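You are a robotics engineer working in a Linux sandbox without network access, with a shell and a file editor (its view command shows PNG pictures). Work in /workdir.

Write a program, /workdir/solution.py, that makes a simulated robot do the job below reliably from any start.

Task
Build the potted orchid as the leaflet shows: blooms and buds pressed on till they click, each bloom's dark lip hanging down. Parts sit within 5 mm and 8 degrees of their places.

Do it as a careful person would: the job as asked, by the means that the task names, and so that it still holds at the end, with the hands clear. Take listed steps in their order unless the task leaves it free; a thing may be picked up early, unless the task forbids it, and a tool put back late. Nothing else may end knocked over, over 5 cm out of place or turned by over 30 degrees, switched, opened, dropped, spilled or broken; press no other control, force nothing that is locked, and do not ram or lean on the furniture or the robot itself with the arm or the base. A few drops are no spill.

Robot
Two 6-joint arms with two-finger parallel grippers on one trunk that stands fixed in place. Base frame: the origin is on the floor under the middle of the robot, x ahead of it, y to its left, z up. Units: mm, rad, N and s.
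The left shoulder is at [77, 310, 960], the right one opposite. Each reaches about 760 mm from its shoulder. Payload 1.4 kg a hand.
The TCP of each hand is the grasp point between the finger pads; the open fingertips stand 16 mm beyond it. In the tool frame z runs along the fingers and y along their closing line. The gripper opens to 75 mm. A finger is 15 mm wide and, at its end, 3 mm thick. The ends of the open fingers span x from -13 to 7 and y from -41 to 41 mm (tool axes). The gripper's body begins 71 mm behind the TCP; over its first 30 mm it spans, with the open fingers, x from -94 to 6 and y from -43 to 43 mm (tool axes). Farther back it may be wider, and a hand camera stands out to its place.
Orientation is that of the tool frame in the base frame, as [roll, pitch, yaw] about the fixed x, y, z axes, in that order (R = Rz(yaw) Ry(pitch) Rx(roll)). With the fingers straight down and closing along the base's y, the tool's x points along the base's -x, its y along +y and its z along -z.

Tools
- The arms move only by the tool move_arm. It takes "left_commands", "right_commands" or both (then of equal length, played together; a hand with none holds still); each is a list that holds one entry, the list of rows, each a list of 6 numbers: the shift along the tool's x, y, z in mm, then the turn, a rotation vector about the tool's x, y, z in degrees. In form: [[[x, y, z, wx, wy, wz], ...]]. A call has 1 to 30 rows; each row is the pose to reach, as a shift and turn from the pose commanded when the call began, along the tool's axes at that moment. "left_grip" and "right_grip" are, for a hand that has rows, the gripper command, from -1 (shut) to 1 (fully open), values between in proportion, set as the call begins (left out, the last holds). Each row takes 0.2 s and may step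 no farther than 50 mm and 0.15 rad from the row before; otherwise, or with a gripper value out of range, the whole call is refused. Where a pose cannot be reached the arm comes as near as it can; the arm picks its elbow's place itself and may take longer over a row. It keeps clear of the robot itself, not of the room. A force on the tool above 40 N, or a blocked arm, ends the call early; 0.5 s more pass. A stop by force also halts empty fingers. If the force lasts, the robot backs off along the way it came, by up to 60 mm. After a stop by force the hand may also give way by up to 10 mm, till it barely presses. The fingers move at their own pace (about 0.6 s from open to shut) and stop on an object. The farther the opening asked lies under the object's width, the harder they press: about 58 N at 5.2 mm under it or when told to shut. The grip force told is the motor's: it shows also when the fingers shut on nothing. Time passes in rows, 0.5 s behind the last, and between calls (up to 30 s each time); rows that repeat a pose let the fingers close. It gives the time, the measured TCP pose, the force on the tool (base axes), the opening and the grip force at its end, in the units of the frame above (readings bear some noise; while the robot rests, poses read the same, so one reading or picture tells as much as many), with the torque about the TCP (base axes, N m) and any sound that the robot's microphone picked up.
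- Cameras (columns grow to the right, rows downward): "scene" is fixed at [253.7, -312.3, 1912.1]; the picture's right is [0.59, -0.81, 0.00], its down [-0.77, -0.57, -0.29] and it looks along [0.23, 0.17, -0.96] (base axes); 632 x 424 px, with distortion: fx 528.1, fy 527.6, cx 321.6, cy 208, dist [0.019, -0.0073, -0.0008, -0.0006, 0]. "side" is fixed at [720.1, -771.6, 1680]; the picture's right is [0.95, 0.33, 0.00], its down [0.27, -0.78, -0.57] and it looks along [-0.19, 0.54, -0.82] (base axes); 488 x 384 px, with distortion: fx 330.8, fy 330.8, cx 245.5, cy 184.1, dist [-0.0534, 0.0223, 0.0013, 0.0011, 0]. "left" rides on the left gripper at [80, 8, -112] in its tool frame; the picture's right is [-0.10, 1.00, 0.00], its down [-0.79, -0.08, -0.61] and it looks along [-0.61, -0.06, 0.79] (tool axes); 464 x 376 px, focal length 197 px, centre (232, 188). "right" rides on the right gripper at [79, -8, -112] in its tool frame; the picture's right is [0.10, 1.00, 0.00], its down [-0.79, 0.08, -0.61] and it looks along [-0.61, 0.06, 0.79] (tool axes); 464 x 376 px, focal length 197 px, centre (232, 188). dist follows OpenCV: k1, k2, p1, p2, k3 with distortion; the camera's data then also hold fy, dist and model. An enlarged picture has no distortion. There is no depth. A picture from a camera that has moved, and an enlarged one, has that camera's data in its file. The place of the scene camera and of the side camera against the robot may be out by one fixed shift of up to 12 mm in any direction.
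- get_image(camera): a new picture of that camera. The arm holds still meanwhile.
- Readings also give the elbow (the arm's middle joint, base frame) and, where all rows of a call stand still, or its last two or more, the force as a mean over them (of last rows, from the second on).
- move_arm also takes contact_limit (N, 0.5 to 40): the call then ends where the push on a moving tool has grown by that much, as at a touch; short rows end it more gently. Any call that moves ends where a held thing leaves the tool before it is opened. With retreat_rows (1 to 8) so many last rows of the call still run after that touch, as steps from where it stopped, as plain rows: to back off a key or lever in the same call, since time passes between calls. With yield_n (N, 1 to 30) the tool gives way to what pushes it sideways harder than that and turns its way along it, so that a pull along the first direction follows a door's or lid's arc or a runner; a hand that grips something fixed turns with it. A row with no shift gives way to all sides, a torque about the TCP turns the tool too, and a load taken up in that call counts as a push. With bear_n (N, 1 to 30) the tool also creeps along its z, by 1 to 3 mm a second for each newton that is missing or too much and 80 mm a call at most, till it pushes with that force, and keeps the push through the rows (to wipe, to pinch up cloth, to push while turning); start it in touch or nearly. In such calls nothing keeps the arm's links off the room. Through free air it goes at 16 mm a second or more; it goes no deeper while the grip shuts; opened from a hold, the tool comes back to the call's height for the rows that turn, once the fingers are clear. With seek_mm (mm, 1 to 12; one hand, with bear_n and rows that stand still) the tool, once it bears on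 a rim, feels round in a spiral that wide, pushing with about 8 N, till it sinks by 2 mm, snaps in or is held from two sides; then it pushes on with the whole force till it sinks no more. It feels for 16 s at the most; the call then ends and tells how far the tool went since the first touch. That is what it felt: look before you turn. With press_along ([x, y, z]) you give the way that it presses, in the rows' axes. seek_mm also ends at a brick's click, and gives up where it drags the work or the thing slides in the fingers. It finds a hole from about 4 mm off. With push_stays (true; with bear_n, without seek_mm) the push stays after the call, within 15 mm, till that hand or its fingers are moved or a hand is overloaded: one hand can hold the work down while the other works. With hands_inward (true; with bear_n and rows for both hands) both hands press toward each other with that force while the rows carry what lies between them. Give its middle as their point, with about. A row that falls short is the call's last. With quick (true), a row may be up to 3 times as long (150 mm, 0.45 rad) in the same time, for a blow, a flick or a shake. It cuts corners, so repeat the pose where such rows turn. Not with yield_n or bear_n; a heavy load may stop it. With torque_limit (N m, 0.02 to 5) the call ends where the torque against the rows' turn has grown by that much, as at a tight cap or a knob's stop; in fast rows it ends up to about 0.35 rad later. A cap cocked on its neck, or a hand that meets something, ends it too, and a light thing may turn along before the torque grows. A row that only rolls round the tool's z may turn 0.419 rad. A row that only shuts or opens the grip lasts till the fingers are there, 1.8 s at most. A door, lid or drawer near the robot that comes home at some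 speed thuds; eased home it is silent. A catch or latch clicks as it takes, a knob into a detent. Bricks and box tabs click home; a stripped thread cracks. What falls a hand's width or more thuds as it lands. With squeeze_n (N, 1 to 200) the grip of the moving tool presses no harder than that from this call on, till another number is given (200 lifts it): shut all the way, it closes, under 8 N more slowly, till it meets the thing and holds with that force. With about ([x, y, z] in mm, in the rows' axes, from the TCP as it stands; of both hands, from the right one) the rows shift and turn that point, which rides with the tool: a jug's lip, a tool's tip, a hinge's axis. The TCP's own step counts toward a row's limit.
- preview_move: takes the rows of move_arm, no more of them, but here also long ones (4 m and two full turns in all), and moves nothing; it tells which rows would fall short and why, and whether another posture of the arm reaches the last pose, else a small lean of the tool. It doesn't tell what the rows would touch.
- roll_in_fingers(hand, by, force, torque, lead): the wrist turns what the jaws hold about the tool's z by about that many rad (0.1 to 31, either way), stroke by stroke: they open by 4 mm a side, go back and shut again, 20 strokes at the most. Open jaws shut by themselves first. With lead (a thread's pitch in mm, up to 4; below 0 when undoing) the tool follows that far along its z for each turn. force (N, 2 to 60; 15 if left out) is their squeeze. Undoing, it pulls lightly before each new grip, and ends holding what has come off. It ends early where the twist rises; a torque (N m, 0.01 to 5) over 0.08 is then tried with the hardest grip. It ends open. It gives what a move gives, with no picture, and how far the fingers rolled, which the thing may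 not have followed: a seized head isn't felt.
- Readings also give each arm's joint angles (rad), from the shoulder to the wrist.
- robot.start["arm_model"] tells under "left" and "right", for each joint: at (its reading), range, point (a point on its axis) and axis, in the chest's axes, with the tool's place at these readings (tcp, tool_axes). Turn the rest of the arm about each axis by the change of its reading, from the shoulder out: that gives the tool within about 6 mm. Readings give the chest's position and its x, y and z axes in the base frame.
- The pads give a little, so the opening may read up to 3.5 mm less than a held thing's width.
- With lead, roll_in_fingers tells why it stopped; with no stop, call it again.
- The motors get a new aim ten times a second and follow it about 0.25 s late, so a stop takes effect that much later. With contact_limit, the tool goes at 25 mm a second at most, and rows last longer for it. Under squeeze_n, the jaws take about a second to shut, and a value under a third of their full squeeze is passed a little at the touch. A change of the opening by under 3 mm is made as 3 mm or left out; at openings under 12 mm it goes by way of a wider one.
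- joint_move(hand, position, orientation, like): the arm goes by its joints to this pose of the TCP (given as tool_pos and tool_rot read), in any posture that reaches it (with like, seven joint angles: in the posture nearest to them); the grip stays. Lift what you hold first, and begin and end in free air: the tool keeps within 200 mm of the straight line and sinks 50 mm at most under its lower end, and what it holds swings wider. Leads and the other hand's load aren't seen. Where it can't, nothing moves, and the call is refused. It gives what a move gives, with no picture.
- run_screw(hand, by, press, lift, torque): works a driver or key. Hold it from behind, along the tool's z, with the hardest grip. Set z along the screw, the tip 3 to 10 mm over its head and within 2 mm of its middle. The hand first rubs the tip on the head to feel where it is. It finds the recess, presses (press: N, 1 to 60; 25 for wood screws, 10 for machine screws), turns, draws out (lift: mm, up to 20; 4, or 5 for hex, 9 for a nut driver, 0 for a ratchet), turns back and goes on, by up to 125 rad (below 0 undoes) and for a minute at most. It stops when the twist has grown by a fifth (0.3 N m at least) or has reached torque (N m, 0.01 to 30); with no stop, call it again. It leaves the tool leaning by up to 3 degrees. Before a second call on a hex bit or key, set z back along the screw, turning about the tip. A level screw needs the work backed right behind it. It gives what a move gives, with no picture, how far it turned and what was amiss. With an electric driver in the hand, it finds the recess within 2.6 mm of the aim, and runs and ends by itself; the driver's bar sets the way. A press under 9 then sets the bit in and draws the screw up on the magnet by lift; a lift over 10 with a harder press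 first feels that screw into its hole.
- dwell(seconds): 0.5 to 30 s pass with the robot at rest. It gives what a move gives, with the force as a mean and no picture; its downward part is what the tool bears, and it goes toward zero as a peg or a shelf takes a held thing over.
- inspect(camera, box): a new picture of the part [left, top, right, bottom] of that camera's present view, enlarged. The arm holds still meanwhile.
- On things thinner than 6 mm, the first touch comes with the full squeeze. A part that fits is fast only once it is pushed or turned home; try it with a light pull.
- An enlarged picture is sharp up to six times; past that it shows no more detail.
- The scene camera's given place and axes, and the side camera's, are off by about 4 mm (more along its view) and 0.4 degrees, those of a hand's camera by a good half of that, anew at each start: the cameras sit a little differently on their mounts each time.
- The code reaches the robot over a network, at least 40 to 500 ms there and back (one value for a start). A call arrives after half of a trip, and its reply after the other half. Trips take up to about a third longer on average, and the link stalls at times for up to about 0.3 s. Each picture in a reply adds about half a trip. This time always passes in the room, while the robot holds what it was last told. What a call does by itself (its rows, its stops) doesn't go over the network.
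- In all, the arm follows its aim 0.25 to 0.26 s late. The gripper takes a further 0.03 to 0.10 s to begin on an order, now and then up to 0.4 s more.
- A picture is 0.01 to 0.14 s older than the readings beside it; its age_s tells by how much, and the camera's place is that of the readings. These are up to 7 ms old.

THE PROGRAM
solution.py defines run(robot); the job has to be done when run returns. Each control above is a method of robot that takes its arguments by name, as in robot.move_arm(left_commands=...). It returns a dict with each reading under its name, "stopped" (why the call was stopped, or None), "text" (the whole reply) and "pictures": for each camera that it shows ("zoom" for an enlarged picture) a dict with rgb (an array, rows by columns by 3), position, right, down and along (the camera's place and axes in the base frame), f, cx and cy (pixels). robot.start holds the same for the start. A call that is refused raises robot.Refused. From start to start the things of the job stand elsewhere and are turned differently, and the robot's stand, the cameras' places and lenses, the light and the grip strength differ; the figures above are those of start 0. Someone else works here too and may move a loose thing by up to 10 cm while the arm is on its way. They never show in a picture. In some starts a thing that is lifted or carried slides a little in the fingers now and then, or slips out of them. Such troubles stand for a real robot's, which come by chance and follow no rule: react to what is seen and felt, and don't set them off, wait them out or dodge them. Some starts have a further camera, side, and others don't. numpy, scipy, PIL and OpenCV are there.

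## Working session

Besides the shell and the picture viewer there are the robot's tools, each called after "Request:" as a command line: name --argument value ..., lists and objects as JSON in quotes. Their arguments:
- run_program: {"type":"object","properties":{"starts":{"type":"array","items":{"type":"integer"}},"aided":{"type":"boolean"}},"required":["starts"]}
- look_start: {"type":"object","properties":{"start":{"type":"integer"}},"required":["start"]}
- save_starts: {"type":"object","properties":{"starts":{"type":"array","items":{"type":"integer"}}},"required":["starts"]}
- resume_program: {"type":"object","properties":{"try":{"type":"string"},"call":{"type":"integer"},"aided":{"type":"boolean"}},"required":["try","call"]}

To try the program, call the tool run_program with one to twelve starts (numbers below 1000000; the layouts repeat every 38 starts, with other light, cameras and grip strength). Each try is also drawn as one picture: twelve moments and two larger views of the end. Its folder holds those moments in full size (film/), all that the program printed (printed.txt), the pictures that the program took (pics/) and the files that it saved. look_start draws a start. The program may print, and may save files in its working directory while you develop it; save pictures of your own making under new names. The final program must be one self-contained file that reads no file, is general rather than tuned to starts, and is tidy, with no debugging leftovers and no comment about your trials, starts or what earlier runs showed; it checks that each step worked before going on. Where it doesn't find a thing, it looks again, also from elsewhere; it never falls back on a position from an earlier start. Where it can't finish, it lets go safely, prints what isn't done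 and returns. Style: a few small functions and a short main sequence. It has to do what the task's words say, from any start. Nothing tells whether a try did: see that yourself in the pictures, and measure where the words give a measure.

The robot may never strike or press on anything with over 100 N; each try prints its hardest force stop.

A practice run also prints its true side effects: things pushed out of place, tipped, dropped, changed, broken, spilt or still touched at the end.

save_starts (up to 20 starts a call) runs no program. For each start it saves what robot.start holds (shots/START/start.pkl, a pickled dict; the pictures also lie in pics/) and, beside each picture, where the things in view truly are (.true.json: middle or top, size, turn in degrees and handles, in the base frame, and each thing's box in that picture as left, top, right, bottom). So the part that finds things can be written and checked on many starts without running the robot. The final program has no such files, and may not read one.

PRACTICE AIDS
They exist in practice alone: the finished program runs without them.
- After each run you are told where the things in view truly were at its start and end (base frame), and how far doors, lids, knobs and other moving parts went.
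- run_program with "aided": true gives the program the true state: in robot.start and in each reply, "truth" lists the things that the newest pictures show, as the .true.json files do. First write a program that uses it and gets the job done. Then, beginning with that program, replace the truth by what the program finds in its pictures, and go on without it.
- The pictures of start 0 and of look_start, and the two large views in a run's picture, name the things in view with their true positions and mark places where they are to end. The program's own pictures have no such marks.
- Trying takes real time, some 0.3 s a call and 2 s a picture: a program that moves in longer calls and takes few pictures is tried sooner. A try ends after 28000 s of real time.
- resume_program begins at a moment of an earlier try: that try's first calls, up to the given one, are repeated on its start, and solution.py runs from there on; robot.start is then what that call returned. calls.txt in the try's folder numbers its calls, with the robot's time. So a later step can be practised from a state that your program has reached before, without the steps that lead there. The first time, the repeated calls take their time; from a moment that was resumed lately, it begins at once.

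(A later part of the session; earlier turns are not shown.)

```bash
cd /workdir/dev/src; cat j_hand.py
```

```text
# ---------------------------------------------------------------- taking things and laying them down

EMPTY = 2.0  # mm of opening under which the fingers hold nothing
GRIP_FORCES = {"bloom": 20, "bud": 25, "long leaf": 35, "short leaf": 35, "tall spike": 45, "short spike": 45}


def come_in(arm, P):
    """Bring the fingers from their back-off to the tool pose P."""
    arm.approach(P @ shift(z=-20), -12 * P[:3, 2], 1.3, 10 * Z, 3)
    arm.enter(P, P[:3, 2])


def grasp(cell, arm, thing, k):
    """Shut the fingers on a thing with one of its grasps."""
    grasps = grasps_of(thing.kind)
    P = thing.T @ grasps.T[k]
    arm.grip(grasps.opening[k])
    cell.go(arm, arm.joints(P @ shift(z=-BACK_OFF)))
    come_in(arm, P)
    arm.tried.append((thing.kind, k))
    if gap(arm.T, P)[0] < 6:
        arm.grip(0, GRIP_FORCES[thing.kind])
    if arm.width < EMPTY or not -7 < arm.width - grasps.width[k] < 5:
        arm.grip(grasps.opening[k])
        arm.back_off(BACK_OFF)
        raise Trouble(f"the fingers missed a {thing.kind}")
    arm.take(thing)
    thing.local = shift(y=-apply(thing.local, apply(grasps.T[k], 9 * Z))[1]) @ thing.local


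def check_hold(cell, arm):
    """See how the thing lies in the hand, or that it is gone."""
    thing, local = arm.held, arm.held.local
    if arm.width < EMPTY:
        arm.let_go(20)
        cell.forget(thing)
        raise Trouble(f"a {thing.kind} isn't in the hand")
    views = close_views(cell, [arm], apply(arm.T, 12 * Z), min(thing.model.radius + 18, 70))
    for pivot in 0, -70, 70, -140, 140:
        thing.local = pivoted(Y, pivot) @ local
        if locate(cell, [thing], views):
            return
    thing.local = local


def pick_up(cell, thing, goal, relayed=False):
    """Lift a thing with a grasp that suits a goal. Return the arm, or None if a close look shows that there is no such grasp."""
    kind, (cost, arm, k) = thing.kind, best_grasp(cell, thing, goal, relayed=relayed)
    if cost < np.inf:
        thing = examine(cell, arm, thing, thing.T @ grasps_of(kind).T[k])
        if not thing:
            raise Trouble(f"a {kind} isn't where it was")
        cost, arm, k = best_grasp(cell, thing, goal, [arm], relayed)
    if cost == np.inf:
        return None
    grasp(cell, arm, thing, k)
    arm.straight(shift(*LIFT) @ arm.aim, 5.0)
    check_hold(cell, arm)
    return arm


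def hand_over(cell, giver, goal):
    """Pass the held thing to the other hand, which takes it so that it can go to a goal. Return that arm."""
    thing, taker, grasps = giver.held, cell.other(giver), grasps_of(giver.held.kind)
    T, k = find_meeting(cell, giver, goal)
    cell.go(giver, giver.joints(T))
    check_hold(cell, giver)
    cell.go(taker, taker.joints(thing.T @ grasps.T[k] @ shift(z=-BACK_OFF)))
    if not look(cell, [taker, giver], [thing], apply(thing.T @ grasps.T[k], 9 * Z), min(thing.model.radius + 18, 70)):
        raise Trouble(f"the {taker.side} camera doesn't see the {thing.kind} in the other hand")
    grasp(cell, taker, thing, k)
    giver.let_go(giver.width + 15, taker)
    giver.back_off(BACK_OFF)
    check_hold(cell, taker)
    return taker


def release(cell, arm, base=None):
    """Open as far as there is room, and draw back."""
    openings = np.maximum(arm.width + np.array([20, 16, 11]), 14)
    room = cell.space().clearance(carry(np.tile(arm.T, (3, 1, 1)), hand_balls(openings)), 2, False)
    arm.let_go(openings[room.argmax()], base)
    arm.back_off(BACK_OFF)


def lay_down(cell, arm, T):
    """Lay the held thing down at a pose, or as near above it as the hand can go."""
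    cell.go(arm, arm.joints(shift(*LIFT) @ T @ inv(arm.held.local)))
    check_hold(cell, arm)
    P = T @ inv(arm.held.local)
    balls = carry(P[None], hand_balls(arm.width + 12))[0]
    sunk = (ground(cell.things, balls[:, :3]) + balls[:, 3] - balls[:, 2]).max()
    arm.enter(shift(z=max(sunk, 0) + 0.5) @ P, -Z)
    release(cell, arm)


def move_aside(cell, thing, stopover):
    if stopover is None:
        raise Trouble(f"no hand gets hold of a {thing.kind}")
    arm = pick_up(cell, thing, stopover)
    if arm:
        lay_down(cell, arm, stopover.poses[0])


def fetch(cell, kind, goal):
    """Take a loose thing of a kind so that it can go to a goal, and return the arm."""
    for detours in range(5):
        thing, way = choose_way(cell, cell.loose(kind) or sweep(cell, kind), goal, DETOUR * (1 + 2 * detours))
        if way not in (DIRECT, RELAYED):
            move_aside(cell, thing, way)
        elif arm := pick_up(cell, thing, goal, way is RELAYED):
            return hand_over(cell, arm, goal) if way is RELAYED else arm
    raise Trouble(f"no grasp takes a {kind} to its place")


# ---------------------------------------------------------------- moving the pot

POT_GRIPS = [(shift(z=SOIL - 5) @ turn(Z, yaw) @ turn(Y, 180 - tilt) @ shift(-1, 0, -15), 53.5 if yaw % 180 else 65.5)
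             for yaw in range(0, 360, 90) for tilt in range(-5, 46, 10)]  # fingertips in two opposite slots, and their opening


def clear_away(cell, place, track):
    """Move aside what lies in the pot's track, or without a track, what would be out of reach beside the plant."""
    plant = finished_plant(place)
    for thing in [t for t in cell.things if t.loose]:
        last = max(i for i, seat in enumerate(SEATS) if seat.kind == thing.kind)
        future = plant[:last + 1]
        for _ in range(3):
            later = Station(thing.T, LIFT, cell.space(without=[thing], more=future))
            if len(track):
                if not in_track(thing, track):
                    break
            elif easiest(cell.arms, thing.kind, later) < np.inf:
                break
            move_aside(cell, thing, find_stopover(cell, thing, seat_station(cell, SEATS[last], future), track, future)[1])


def choose_pot_grip(cell, path):
    """The arm, grip and opening that take the pot farthest along a path, and that part of the path."""
    space, options = cell.space(without=[cell.pot]), []
    for arm in cell.arms:
        for grip, opening in POT_GRIPS:
            poses = np.r_[[shift(z=30) @ cell.pot.T, cell.pot.T], path] @ grip
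            margin = np.where(space.room(arm, poses, opening) > 8, arm.kin.inverse(poses)[1], 0)
            n = np.r_[margin > 0.08, False].argmin()
            options.append((n + margin[:n].min(initial=1), arm, grip, opening, path[:max(n - 2, 0)]))
    _, arm, grip, opening, stretch = max(options, key=lambda option: option[0])
    if not len(stretch):
        raise Trouble("no hand can move the pot")
    return arm, grip, opening, stretch


def sight_soil(cell, arms):
    if not look(cell, arms, [cell.pot], apply(cell.pot.T, SOIL * Z), 70):
        raise Trouble("the pot isn't where it was")


def drag_pot(cell, path):
    """Hook the fingertips into two slots, and slide the pot along a path as far as that grip allows."""
    pot = cell.pot
    arm, grip, opening, path = choose_pot_grip(cell, path)
    cell.park(cell.other(arm))
    arm.grip(opening)
    cell.go(arm, arm.joints(shift(z=28) @ pot.T @ grip))
    for height in 14, 9:
        sight_soil(cell, [arm])
        arm.approach(shift(z=height) @ pot.T @ grip, 10 * Z, 0.8, 15 * Z, 3)
    try:
        arm.enter(pot.T @ grip, -Z)
        arm.grip(0, 40)
        if abs(arm.width - opening + 3.5) > 2.5:
            raise Trouble("the fingertips missed the pot's slots")
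        held = inv(arm.T) @ pot.T
        arm.follow(arm.joints(shift(z=2) @ path @ inv(held)))
        for _ in range(5):
            pot.T = upright(arm.T @ held)
            sight_soil(cell, [arm])
            held, behind = inv(arm.T) @ pot.T, twist(inv(pot.T) @ path[-1]) * [1, 1, 0, 0, 0, 1]
            if np.hypot(*behind[:2]) < 3 and abs(behind[5]) < 0.025:
                break
            arm.straight(pot.T @ untwist(0.9 * behind) @ inv(pot.T) @ arm.aim, 3.0)
    finally:
        arm.straight(arm.T)
        arm.grip(opening)
        arm.straight(shift(z=35) @ arm.aim, 5.0)
    sight_soil(cell, [arm])


def place_pot(cell):
    """Bring the pot to where both hands can work on the whole plant."""
    place = choose_pot_place(cell)
    clear_away(cell, place, pot_track(cell.pot.T, place))
    for _ in range(5):
        if np.less(gap(cell.pot.T, place), (7, 3)).all():
            return
        drag_pot(cell, pot_path(cell.pot.T, place))
    raise Trouble("the pot doesn't get to its place")


# ---------------------------------------------------------------- putting parts in

def mouth(seat, base):
    """The frame at which a part first meets its seat; z is the way out."""
    return base.T @ shift(*seat.T[:3, 3] + seat.depth * Z)


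def watch_seat(cell, arm, seat, elsewhere=False):
    M = mouth(seat, cell.one(seat.base))
    heights, slant = ([4, 22], 0.6) if seat.base == "pot" else ([-6, 7], 0.15)
    return watch(cell, arm, apply(M, box([-4, 4], [-4, 4], heights)), M[:3, 2], slant, elsewhere)


def sight_seat(cell, arms, seat, thing):
    """Locate a part and what takes it; tell whether both are seen."""
    base = cell.one(seat.base)
    point = (mouth(seat, base)[:3, 3] + (thing.T[:3, 3] if seat.base == "pot" else thing.middle)) / 2
    return look(cell, arms, [base, thing], point + (12 * Z if seat.base == "pot" else 0), 75 if seat.base == "pot" else 48)


def sight_held(cell, arms, seat):
    """Locate the held part and what takes it; the other camera moves if it has to."""
    for second_try in False, True:
        if (not second_try or watch_seat(cell, arms[-1], seat, True)) and sight_seat(cell, arms, seat, arms[0].held):
            return
    raise Trouble(f"the {seat.kind} isn't seen at its seat")


def choose_variant(cell, arm, seat, goal):
    """The way round in which the held part goes into its seat most easily, or None if it lies badly in the hand."""
    base, space, to_tool = cell.one(seat.base), cell.space(), inv(arm.held.local)
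    poses = [base.T @ shift(z=height) @ seat.variants @ to_tool for height in (seat.slack, seat.depth + HOVER)]
    room = np.minimum(*[space.room(arm, T, arm.width + 11, enough=8) for T in poses])
    cost = np.minimum(strain(arm, poses[0]), 2) + np.minimum(goal.crowding(arm, goal.poses @ to_tool, np.full(len(room), arm.width + 10)), 4)
    merit = np.where(room > -3, room - 2 * cost - travel(arm.kin.inverse(poses[1])[0], arm.q) / 400, -np.inf)
    return seat.variants[merit.argmax()] if room.max() > -3 else None


def nearest_variant(seat, thing, base):
    return min(seat.variants, key=lambda variant: gap(base.T @ variant, thing.T)[1])


def trial_pose(base, variant, misses):
    """A part's seated pose; after misses, one that is a little aside, each time another way."""
    return base.T @ shift(*turn(Z, 137 * misses)[:3, 0] * min(0.4 * misses, 1.6)) @ variant


def work_in(cell, arms, seat, variant):
    """Work the held part into its seat by short pushes, looking after each. Where it catches, try again a little aside."""
    arm, thing, base, firm = arms[0], arms[0].held, cell.one(seat.base), seat.base == "pot"
    last, stuck, pushes, misses, hover = np.inf, 0, 0, 0, 5 if firm else 2
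    for _ in range(36):
        across, along, degrees = seat.offset(thing, base)
        stuck, last, inside_by = stuck + 1 if along > last - 0.7 else 0, along, seat.depth - along
        way, goal, to_tool = base.T[:3, 2], trial_pose(base, variant, misses), inv(thing.local)
        aside = np.cross(way, np.cross(thing.T[:3, 3] - goal[:3, 3], way))
        astray = np.linalg.norm(aside)
        if along < seat.slack and across < (5 if firm else 3) and degrees < 4.5 + stuck or inside_by > 15 and stuck > 2:
            return
        if firm and inside_by > 5.5 and across < 5:
            goal[:3, 3] = apply(thing.T, variant[2, :3] * inside_by / 2) - way * (inside_by / 2 + min(along + 3, 14))
            arm.wiggle(goal @ to_tool, -way, 1.2, min(3.0 * stuck + 2, 12))
        elif pushes < (5 if firm and inside_by > 1.5 else 3) and inside_by > -4 - hover and astray < (3 if pushes else 1.5 + 0.5 * firm) and degrees < 4 + pushes:
            step = 4.5 + (0 if firm else 1.5 * pushes) - min(inside_by, 0)
            force = min(4.0 * pushes, 12) if firm and inside_by > -0.7 else 0
            arm.wiggle(shift(*way * max(along - step, -1 - 2 * stuck)) @ goal @ to_tool, -way, 1.2 + 0.3 * pushes, force)
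            pushes += 1
        else:
            misses, pushes, last = misses + (pushes > 0), 0, np.inf
            if inside_by > -1:
                arm.relax()
                arm.straight(shift(*way * (inside_by + 12) + (0 if firm else aside / max(astray / 2, 1))) @ arm.aim, 2.5)
            else:
                goal = shift(*way * (seat.depth + hover)) @ trial_pose(base, variant, misses)
                arm.approach(goal @ to_tool, 10 * way, 0.7 + 0.6 * firm, thing.local[:3, 3], 3)
        sight_held(cell, arms, seat)
    raise Trouble(f"the {seat.kind} doesn't go in")


def ease_off(cell, arms, seat, rest):
    """Let a spike that was pushed back come forward to its rest pose, and slacken the grip; else it flings the part off."""
    arm, spike = arms[0], cell.one(seat.base)
    for _ in range(5):
        bent = (inv(spike.T @ seat.T) @ rest @ seat.T)[2, 3]
        if bent < 1.5 or seat.offset(arm.held, spike)[1] > 3.1:
            break
        arm.straight(shift(*spike.T[:3, 2] * np.clip(bent / 2, 1.5, 3)) @ arm.aim, 0.6)
        sight_held(cell, arms, seat)
    arm.slacken()


def bring(cell, seat):
    """Fetch a part and hold it before its seat. Return the arm."""
    goal = seat_station(cell, seat, cell.plant)
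    arm = fetch(cell, seat.kind, goal)
    if choose_variant(cell, arm, seat, goal) is None:
        arm = hand_over(cell, arm, goal)
    variant = choose_variant(cell, arm, seat, goal)
    if variant is None:
        raise Trouble(f"the {seat.kind} lies badly in the hand")
    cell.go(arm, arm.joints(cell.one(seat.base).T @ shift(z=seat.depth + HOVER) @ variant @ inv(arm.held.local)))
    return arm


def put_in(cell, arm, seat):
    """Work the part that a hand holds at its seat in while the other camera watches, press it home and let go. Return both arms."""
    thing, base, helper = arm.held, cell.one(seat.base), cell.other(arm)
    arms, variant = [arm, helper], nearest_variant(seat, thing, base)
    try:
        if not watch_seat(cell, helper, seat):
            raise Trouble(f"the {helper.side} camera can't watch the {seat.kind} go in")
        sight_held(cell, arms, seat)
        rest = base.T
        work_in(cell, arms, seat, variant)
        if seat.base != "pot":
            for effort in range(3):
                with contextlib.suppress(Trouble):
                    if not thing.clicked:
                        pinch(cell, seat, thing, effort)
            if not thing.clicked:
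                ease_off(cell, arms, seat, rest)
    except Trouble:
        arm.straight(shift(*base.T[:3, 2] * max(seat.depth + HOVER - seat.offset(thing, base)[1], 0)) @ arm.aim)
        raise
    arm.relax()
    release(cell, arm, base)
    thing.local[:2, 3] = seat.T[:2, 3]
    if thing.clicked:
        thing.local = variant.copy()
    cell.seated[seat] = thing
    return arms


def check_seat(cell, arms, seat):
    """How far a part is out of its seat (along, degrees), seen from where some cameras are or else from elsewhere; None if it isn't there."""
    thing = cell.seated[seat]
    nearest = min(cell.arms, key=lambda arm: np.linalg.norm(arm.eye[:3, 3] - thing.middle))
    for arm, elsewhere in (None, False), (nearest, False), (cell.other(nearest), False), (nearest, True):
        if (watch_seat(cell, arm, seat, elsewhere) if arm else arms) and sight_seat(cell, [arm] if arm else arms, seat, thing):
            across, along, degrees = seat.offset(thing, thing.parent)
            if across < 5 and along < seat.depth:
                return along, degrees
        thing.local = nearest_variant(seat, thing, thing.parent)
    return None


def regrip(cell, seat):
    """Take hold of a part that sits askew or short, and work it in again."""
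    thing = cell.seated[seat]
    cost, arm, k = best_grasp(cell, thing, None)
    if cost == np.inf:
        raise Trouble(f"no hand gets at the {seat.kind} in its seat")
    grasp(cell, arm, thing, k)
    del cell.seated[seat]
    return put_in(cell, arm, seat)


def pinch(cell, seat, thing, effort=0):
    """Squeeze a bloom or bud onto its peg, harder and harder till it clicks; the other hand may still hold it. Return the arm."""
    spike, opening, free = cell.one(seat.base), pinch_opening(seat.kind), [arm for arm in cell.arms if not arm.held]
    space = cell.space() if thing.parent is spike else cell.space(balls=thing.parent.balls(thing.parent.q)[0], berth=0)
    poses, cost = clear_pinches(cell.table, seat.kind, spike.T @ seat.T, [t for t in cell.plant if t is not thing])
    cost, arm, k = cheapest(free, lambda arm: rank_pinches(arm, seat.kind, poses, cost + effort * cell.rng.random(len(cost)), space))
    if cost == np.inf:
        raise Trouble(f"no hand gets to pinch the {seat.kind}")
    on_spike = inv(spike.T) @ poses[k]
    arm.setbacks.append(arm.joints(poses[k]))
    arm.grip(opening)
    cell.go(arm, arm.joints(poses[k] @ shift(z=-BACK_OFF)))
    sight_seat(cell, [arm], seat, thing)
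    start, arm.heard = arm.aim, ""
    try:
        come_in(arm, spike.T @ on_spike)
        for force in 34, 45, 58:
            if not thing.clicked:
                arm.grip(0, force)
                thing.clicked = "snap" in arm.heard
    finally:
        arm.grip(opening)
        arm.straight(start, 7.0)
    return [arm]
```

```bash
cd /workdir/dev/src; cat e_arm.py f_space.py
```

```text
# ---------------------------------------------------------------- the arms

PLAY = np.array([[6.2, 5, 5, 9, 14, 11], [0, 2.1, 2.3, 8.5, 0, 0]]) / 1000  # how far friction leaves each joint behind, and more for each N m
SAG = np.array([[0, 2, 0, 0, 0, 0], [0, -0.6, -0.7, 0, 0, 0]]) / 1000  # how far each joint has to be aimed off, and more for each N m
LEVER = np.array([500, 500, 400, 250, 200, 100])  # mm of travel for each radian of a joint
STIFFNESS = np.array([80, 80, 80, 10, 10, 10]) * 1000.0  # N mm for each radian that a joint is held off its aim
FULL_WIDTH, LINK = 75.0, 44.0  # the fingers' widest opening, and the radius of the links


def finger_balls():
    """Balls (x, y, z, radius) that hold the finger whose inner face is at y = 0."""
    balls = []
    for z, r in (13.5, 2), (10, 2.2), (6, 2.5), (2, 2.8), (-3, 3), (-9, 3.4), (-16, 4.5), (-25, 6.5), (-36, 9), (-50, 12), (-62, 14):
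        low, high, inner = (np.interp(-z, -FINGER[:, 0], FINGER[:, i]) for i in (1, 2, 3))
        n = int((high - low - 2 * r) / (1.7 * r)) + 2
        balls += [(x, inner + r - 0.3, z, r + max(-z - 12, 0) / 15) for x in np.linspace(low + r, high - r, n)]
    return np.array(balls)


FINGER_BALLS = finger_balls()
BODY_BALLS = np.array([(x, y, -80, 11) for x in np.linspace(-85, -3, 7) for y in np.linspace(-35, 35, 6)]
                      + [(x, y, -96, 18) for x in np.linspace(-78, -10, 4) for y in (-30, 0, 30)]
                      + [(-44, 0, z, 38) for z in (-125, -150, -180)] + [(88, y, -122, 17) for y in (-8, 8)]
                      + [(x, 0, -126, 16) for x in (5, 32, 59)])


def hand_balls(widths):
    """For each opening, balls that hold the hand."""
    finger = FINGER_BALLS + np.multiply.outer(np.atleast_1d(widths), [[0, 0.5, 0, 0]])
    return np.concatenate([finger, finger * [1, -1, 1, 1], np.broadcast_to(BODY_BALLS, (len(finger), *BODY_BALLS.shape))], 1)


def carry(T, balls):
    """Balls moved by poses (n, 4, 4)."""
    points = apply(T, balls[..., :3])
    return np.concatenate([points, np.broadcast_to(balls[..., 3:], (*points.shape[:2], 1))], -1)


def between(A, B, share):
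    """The pose that part of the way from A to B, on a straight line."""
    return A @ untwist(twist(inv(A) @ B) * share)


def pivoted(axis, degrees):
    """A turn about the middle of the pads, in the tool frame."""
    return shift(z=9) @ turn(axis, degrees) @ shift(z=-9)


def thing_balls(model, T, radius=2.0):
    points = apply(T, model.skin(5))
    return np.c_[points, np.full(len(points), radius)]


class Trouble(Exception):
    """A step that didn't go as planned."""


class Arm:
    """One arm with its camera. Its poses and joint angles are the true ones, as far as they are calibrated."""

    def __init__(self, robot, side):
        self.robot, self.side = robot, side
        self.kin, self.nominal = Kinematics(robot.start, side), Kinematics(robot.start, side)
        self.offsets, self.backlash = np.zeros(6), 0.0
        self.trim, self.way = np.zeros(6), np.zeros(6)
        self.held, self.heard, self.adrift, self.setbacks, self.tried = None, "", False, [], []
        self.update(robot.start)
        self.goal, self.command = self.read, self.nominal.forward(self.read)
        self.mount = self.given_mount = inv(self.command) @ camera_of(robot.start["pictures"][side])

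    def update(self, reply):
        self.angles = list(reply[self.side + "_joint angles"])
        T = self.nominal.forward(np.array(self.angles)[Kinematics.JOINTS])
        self.read = self.nominal.inverse(pose(T[:3, :3], reply[self.side + "_tool_pos"]))[0][0]
        self.width = reply[self.side + "_width"]
        self.heard += "".join(line for line in reply["text"].splitlines() if "heard" in line)

    @property
    def q(self):
        return self.read + self.offsets + self.backlash * self.way * np.eye(6)[0]

    @property
    def T(self):
        return self.kin.forward(self.q)

    @property
    def aim(self):
        return self.kin.forward(self.goal + self.offsets)

    @property
    def eye(self):
        return self.T @ self.mount

    @property
    def load(self):
        return self.held and thing_balls(self.held.model, self.held.local)

    def joints(self, T):
        qs, margin = self.kin.inverse(T)
        if margin.min() < 0.005:
            raise Trouble(f"a place is beyond the {self.side} arm's reach")
        return qs if T.ndim == 3 else qs[0]

    def balls(self, qs, width=None, load=None):
        """Balls (n, k, 4) that hold the hand, the links and a load (balls in the tool frame)."""
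        T, p, axes = self.kin.chain(qs)
        elbow = 0.82 * p[:, 2] + 0.18 * p[:, 3] + 0.2 * np.cross(p[:, 3] - p[:, 2], axes[:, 2])
        spans = ((p[:, 1], p[:, 2], (0.6, 0.8, 1)), (elbow, elbow + 28 * axes[:, 2], (-1, 1)), (elbow, p[:, 3], (0.2, 0.4, 0.6, 0.8, 1)),
                 (p[:, 3], p[:, 4], (0.5, 1)), (p[:, 4], p[:, 4] + 18 * axes[:, 4], (1,)))
        links = np.stack([np.c_[a + (b - a) * share, np.full(len(T), LINK)] for a, b, shares in spans for share in shares], 1)
        hand = carry(T, hand_balls(self.width if width is None else width))
        return np.concatenate([hand, links] + ([] if load is None else [carry(T, load)]), 1)

    def send(self, poses, **options):
        """Command poses, in as many rows and calls as that takes."""
        rows = []
        for T in poses:
            last = rows[-1] if rows else self.command
            n = int(max(np.array(gap(last, T)) / (46, 8))) + 1
            rows += [between(last, T, (i + 1) / n) for i in range(n)]
        for chunk in np.array_split(np.array(rows), -(-len(rows) // 30)):
            steps = [(twist(inv(self.command) @ T) * np.repeat([1, 180 / np.pi], 3)).tolist() for T in chunk]
            reply = self.robot.move_arm(**{self.side + "_commands": [steps]}, **options)
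            self.update(reply)
            self.command = chunk[-1]
            if reply["stopped"] or "out of reach" in reply["text"]:
                self.reset()
                raise Trouble(f"the {self.side} arm fell short: {reply['stopped'] or 'out of reach'}")

    def reset(self):
        """After a move that fell short, make the measured pose the commanded one."""
        self.goal, self.command, self.way, self.adrift = self.read, self.nominal.forward(self.read), np.zeros(6), True
        position, orientation = self.command[:3, 3].tolist(), Rotation.from_matrix(self.command[:3, :3]).as_euler("xyz").tolist()
        with contextlib.suppress(self.robot.Refused):
            self.update(self.robot.joint_move(hand=self.side, position=position, orientation=orientation, like=self.angles))
            self.adrift = False

    def bearing(self, qs):
        """The torques (N m) that the arm's own weight puts on its joints."""
        T, p, axes = self.kin.chain(qs)
        masses = (1.2, (p[:, 1] + p[:, 2]) / 2, 1), (1.0, (p[:, 2] + p[:, 3]) / 2, 2), (0.6, p[:, 4], 3), (0.8, T[:, :3, 3] - 130 * T[:, :3, 2], 5)
        return sum(0.0098 * kg * np.sum(np.cross(at[:, None] - p, -Z) * axes, 2) * (np.arange(6) <= last) for kg, at, last in masses)

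    def follow(self, path, learn=0.0, ahead=0.0):
        """Drive through joint angles, aiming past each by what friction holds back and by ahead; learn from where the arm ends."""
        if self.adrift:
            self.reset()
        aims, torques = [], self.bearing(path)
        plays, sags = PLAY[0] + PLAY[1] * np.abs(torques), SAG[0] + SAG[1] * torques + self.trim
        for q, play, sag, more in zip(path - self.offsets, plays, sags, np.broadcast_to(ahead, path.shape)):
            way = np.where(np.abs(q - self.goal) > 2e-4, np.sign(q - self.goal), self.way)
            if not aims and (way != self.way).any():
                aims.append(self.goal + sag + play * way)
            self.way, self.goal = way, q
            aims.append(q + more + sag + play * way - self.backlash * way * np.eye(6)[0])
        self.send(self.nominal.chain(aims + aims[-1:])[0])
        self.trim = np.clip(self.trim + learn * (path[-1] - self.q), -0.015, 0.015)

    def line(self, A, B, step):
        """Joint angles that lead straight from one pose to another."""
        n = int(max(np.array(gap(A, B)) / (step, step / 2))) + 1
        return self.joints(np.array([between(A, B, (i + 1) / n) for i in range(n)]))

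    def straight(self, T, step=4.0):
        self.follow(self.line(self.aim, T, step))

    def enter(self, T, way):
        """Go straight to a pose, and press on if the tool falls short along the way there."""
        self.straight(T, 3.5)
        for _ in range(2):
            short = (T[:3, 3] - self.T[:3, 3]) @ way
            if short > 1.3:
                self.straight(shift(*way * min(short, 4)) @ self.aim)

    def back_off(self, mm):
        self.straight(self.aim @ shift(z=-mm), 7.0)

    def approach(self, T, back, tolerance, point, tries=4):
        """Come to a pose from a short way back, again and again until a point of the tool is that near across the way."""
        start, way = shift(*back) @ T, unit(back)
        path = self.line(start, T, 3.0)
        short = path[-1] - self.joints(start)
        path = path - np.outer(np.linspace(1, 0, len(path)), np.sign(short) * np.maximum(0.012 - np.abs(short), 0))
        for attempt in range(tries):
            self.follow(np.r_[self.line(self.aim, self.kin.forward(path[0]), 8.0), path], 0.7 if attempt < 2 else 0.4)
            miss = apply(self.T, point) - apply(T, point)
            if np.linalg.norm(miss - way * (miss @ way) * 0.7) < tolerance:
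                return

    def relax(self):
        """Stop pressing, and stay where the tool is."""
        self.goal, self.way = self.read, np.zeros(6)
        self.follow(self.q[None])

    def wiggle(self, T, way, radius, force=0.0):
        """Go to a pose while the wrist circles, which frees a held part that catches on the edge of its hole.

        A force is built up meanwhile, with which the part's origin presses on along that way; the circles grow with it.
        """
        i, (_, points, axes) = np.arange(1, 19), self.kin.chain(self.q)
        slopes = np.cross(axes[0], self.held.T[:3, 3] - points[0])
        levers = np.maximum(np.linalg.norm(np.cross(slopes[3:5], way), axis=1), 110)
        pushed = force * np.minimum(i / 8, 1)
        circle = (radius + 0.6 * pushed) * np.minimum(np.minimum(i, i[-1] - i) / 2.5, 1) * np.exp(2j * np.pi * i / 9)
        path = np.linspace(self.goal + self.offsets, self.joints(T), len(i) + 1)[1:]
        path[:, 3:5] += np.c_[circle.real, circle.imag] / levers
        self.follow(path, ahead=np.outer(pushed, slopes @ way / STIFFNESS))
        if force:
            self.relax()

    def grip(self, width, force=200):
        """Open or shut the fingers, pressing no harder than that."""
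        options = {self.side + "_grip": float(np.clip(2 * width / FULL_WIDTH - 1, -1, 1)), "squeeze_n": force}
        self.send([self.command], **options)
        for _ in range(6):
            before = self.width
            if width and abs(before - width) < 1.5:
                return
            self.send([self.command])
            if abs(self.width - before) < 0.3:
                return

    def slacken(self):
        """Keep hold, but as lightly as the fingers can."""
        for force in 4, 1:
            self.send([self.command] * 3, **{self.side + "_grip": -1, "squeeze_n": force})

    def take(self, thing):
        self.held = thing
        thing.attach(self)

    def let_go(self, opening, parent=None):
        self.held.attach(parent)
        self.held = None
        self.grip(opening)


# ---------------------------------------------------------------- keeping clear

ROBOT_BOXES = [((-300, -450, 0), (180, 450, 874)), ((-90, -50, 0), (20, 50, 1800)), ((-300, 500, 0), (215, 1000, 920)),
               ((0, 240, 0), (125, 360, 1010)), ((0, -360, 0), (125, -240, 1010))]
ROOM = 14.0  # mm kept free around an arm that travels
LINK_ROOM = 17.0  # mm more kept between a link and the things or the other arm
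BALL_SIZES = np.array([3.5, 8, 12, 18, 38, LINK])


def box_distance(points, low, high):
    out = np.maximum(np.asarray(low) - points, points - np.asarray(high))
    return np.linalg.norm(np.maximum(out, 0), axis=-1) + np.minimum(out.max(-1), 0)


def gap_to(tree, balls, enough):
    """The gap between each ball and some points, counted up to a limit."""
    gaps = np.full(balls.shape[:-1], float(enough))
    for group in balls[..., 3] < 10, balls[..., 3] >= 10:
        part = balls[group]
        gaps[group] = tree.query(part[:, :3], distance_upper_bound=part[:, 3].max(initial=0) + enough)[0] - part[:, 3]
    return np.minimum(gaps, enough)


class Space:
    """The table, the robot's stand, some things and perhaps the balls of another arm, none smaller than berth, as obstacles."""

    def __init__(self, table, things, balls=None, margin=0.0, berth=12.0):
        self.table, self.margin = table, margin
        self.stand, self.flat = [(np.eye(4), *corners) for corners in ROBOT_BOXES], [(np.eye(4), (*table[0], 0), (*table[1], TABLE))]
        self.flat += [(inv(t.T), t.model.vertices.min(0), t.model.vertices.max(0)) for t in things if t.kind in FIXTURES]
        self.trees = [(cKDTree(np.concatenate([np.zeros((1, 3))] + [t.skin for t in things if t.kind not in FIXTURES + ("leaflet",)])), 0)]
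        self.trees += [(cKDTree(t.skin), 15) for t in things if t.kind == "leaflet"]
        if balls is not None:
            sizes = np.maximum(BALL_SIZES[np.searchsorted(BALL_SIZES, balls[:, 3])], berth)
            self.trees += [(cKDTree(balls[sizes == size, :3]), size) for size in set(sizes)]

    def clearance(self, balls, enough=25.0, furniture=True):
        """For sets of balls (n, k, 4), the least gap of each to the obstacles, counted up to a limit."""
        links, balls = balls[..., 3:] == LINK, balls + [0, 0, 0, self.margin]
        wide = balls + [0, 0, 0, LINK_ROOM]
        guarded = np.where(links, wide, balls)
        gaps = np.min([gap_to(tree, wide if thick == LINK else guarded, enough + thick) - thick for tree, thick in self.trees], 0)
        low, back = balls[..., 2] - balls[..., 3] < TABLE + 20 + enough, balls[..., 0] - balls[..., 3] < 215 + enough
        for boxes, near, spare in ((self.flat, low, 0), (self.stand, back, self.margin + 8)) if furniture else ():
            for T, *corners in boxes:
                gaps[near] = np.minimum(gaps[near], box_distance(apply(T, balls[near, :3]), *corners) - balls[near, 3] + spare)
        return gaps.min(1)

    def room(self, arm, poses, width, load=None, enough=ROOM):
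        """For tool poses: the clearance of the arm, or a number far below zero where it can't reach."""
        qs, margin = arm.kin.inverse(poses)
        gaps = np.full(len(qs), -99.0)
        reached = np.flatnonzero(margin > 0.045)
        for part in np.array_split(reached, len(reached) // 400 + 1) if len(reached) else ():
            gaps[part] = self.clearance(arm.balls(qs[part], np.broadcast_to(width, len(qs))[part], load), enough)
        return gaps


def travel(a, b):
    return np.linalg.norm((a - b) * LEVER, axis=-1)


def waypoints(arm, ends, n=500):
    """Joint angles to try on the way: behind and above its ends at first, then farther and farther afield."""
    rng = np.random.default_rng(0)
    near = [shift(z=up) @ T @ shift(z=-back) for up, back in ((0, 50), (50, 0), (70, 70), (0, 120), (150, 0)) for T in arm.kin.chain(ends)[0]]
    qs, margin = arm.kin.inverse(np.array(near))
    mixed = ends[0] + rng.uniform(-0.3, 1.3, (n, 6)).clip(0, 1) * (ends[1] - ends[0])
    spread = np.linspace(0.2, 0.7, n)[:, None]
    far = (mixed + spread * (rng.normal(size=(n, 6)) - np.eye(6)[1])).clip(*(arm.kin.range + [0.08, -0.08]).T)
    return np.r_[qs[margin > 0.06], far]


def way_out(arm, space, q):
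    """Joint angles that lead in a straight line from q to where the arm has room, without coming nearer to anything."""
    T, options = arm.kin.forward(q), []
    for i, way in enumerate(unit([-T[:3, 2], Z, Z - T[:3, 2], *(side * T[:3, a] for a in (0, 1) for side in (1, -1))])):
        poses = np.array([shift(*way * mm) @ T for mm in range(0, 100, 6)])
        room = space.room(arm, poses, arm.width, arm.load)
        room[np.maximum.accumulate(np.maximum.accumulate(room) - room) > 1.5] = -FAR
        options.append((room.max() - room.argmax() / 8 - i / 3, poses[:room.argmax() + 1]))
        if room.max() >= ROOM and not i:
            break
    return arm.kin.inverse(max(options, key=lambda option: option[0])[1])[0]


def find_route(arm, space, start, goal, overhang):
    """Joint angles between which the arm can travel in straight joint moves, or None. A tree of ways grows from either end.

    What the hand carries keeps over the table, but for that overhang.
    """
    ends, load = np.array([start, goal]), arm.load
    at_ends = space.clearance(arm.balls(ends, load=load))

    def inland(qs):
        return inside(space.table, arm.kin.chain(qs)[0][:, :3, 3]) if arm.held else np.zeros(len(qs))

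    shore = min(*inland(ends), 80) - overhang

    def advance(a, b):
        """b if the way there is free, else a place short of the obstacle."""
        qs = np.linspace(a, b, int(travel(a, b) / np.clip(at_ends.min() + space.margin, 5, 12)) + 2)
        need = np.minimum(ROOM, (at_ends - 1.5 + 0.15 * travel(qs[:, None], ends)).min(1))
        for i in range(0, len(qs), 16):
            part = np.s_[i:i + 16]
            blocked = (space.clearance(arm.balls(qs[part], load=load), ROOM) < need[part]) | (inland(qs[part]) < shore)
            if blocked.any():
                return qs[max(i + blocked.argmax() - 4, 0)]
        return b

    def extend(tree, target):
        way = min(tree, key=lambda way: travel(way[-1], target))
        tree.append(way + [advance(way[-1], target)])
        return tree[-1]

    def shorten(route):
        k = next(k for k in range(len(route) - 1, 0, -1) if k == 1 or advance(route[0], route[k]) is route[k])
        return [route[0]] + (shorten(route[k:]) if k < len(route) - 1 else [route[k]])

    if advance(start, goal) is goal:
        return ends
    trees = [[start]], [[goal]]
    for i, target in enumerate(waypoints(arm, ends) if at_ends.min() + space.margin > -8 else ()):
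        one = extend(trees[i % 2], target)
        two = extend(trees[1 - i % 2], one[-1])
        if two[-1] is one[-1]:
            route = (one + two[-2::-1])[::1 - 2 * (i % 2)]
            for _ in range(2):
                route = shorten([q for a, b in zip(route, route[1:]) for q in np.linspace(a, b, 3, endpoint=False)] + route[-1:])[::-1]
            return np.array(route)
    return None


def paced(route, step=42.0):
    """Joint angles along a route that start and end gently and slow down at its corners."""
    rows = []
    for a, b in zip(route, route[1:]):
        t = np.linspace(0, 1, int(travel(a, b) / step) + 3)[1:]
        rows.append(a + np.outer(0.3 * t + 0.7 * t * t * (3 - 2 * t), b - a))
    return np.concatenate(rows)
```

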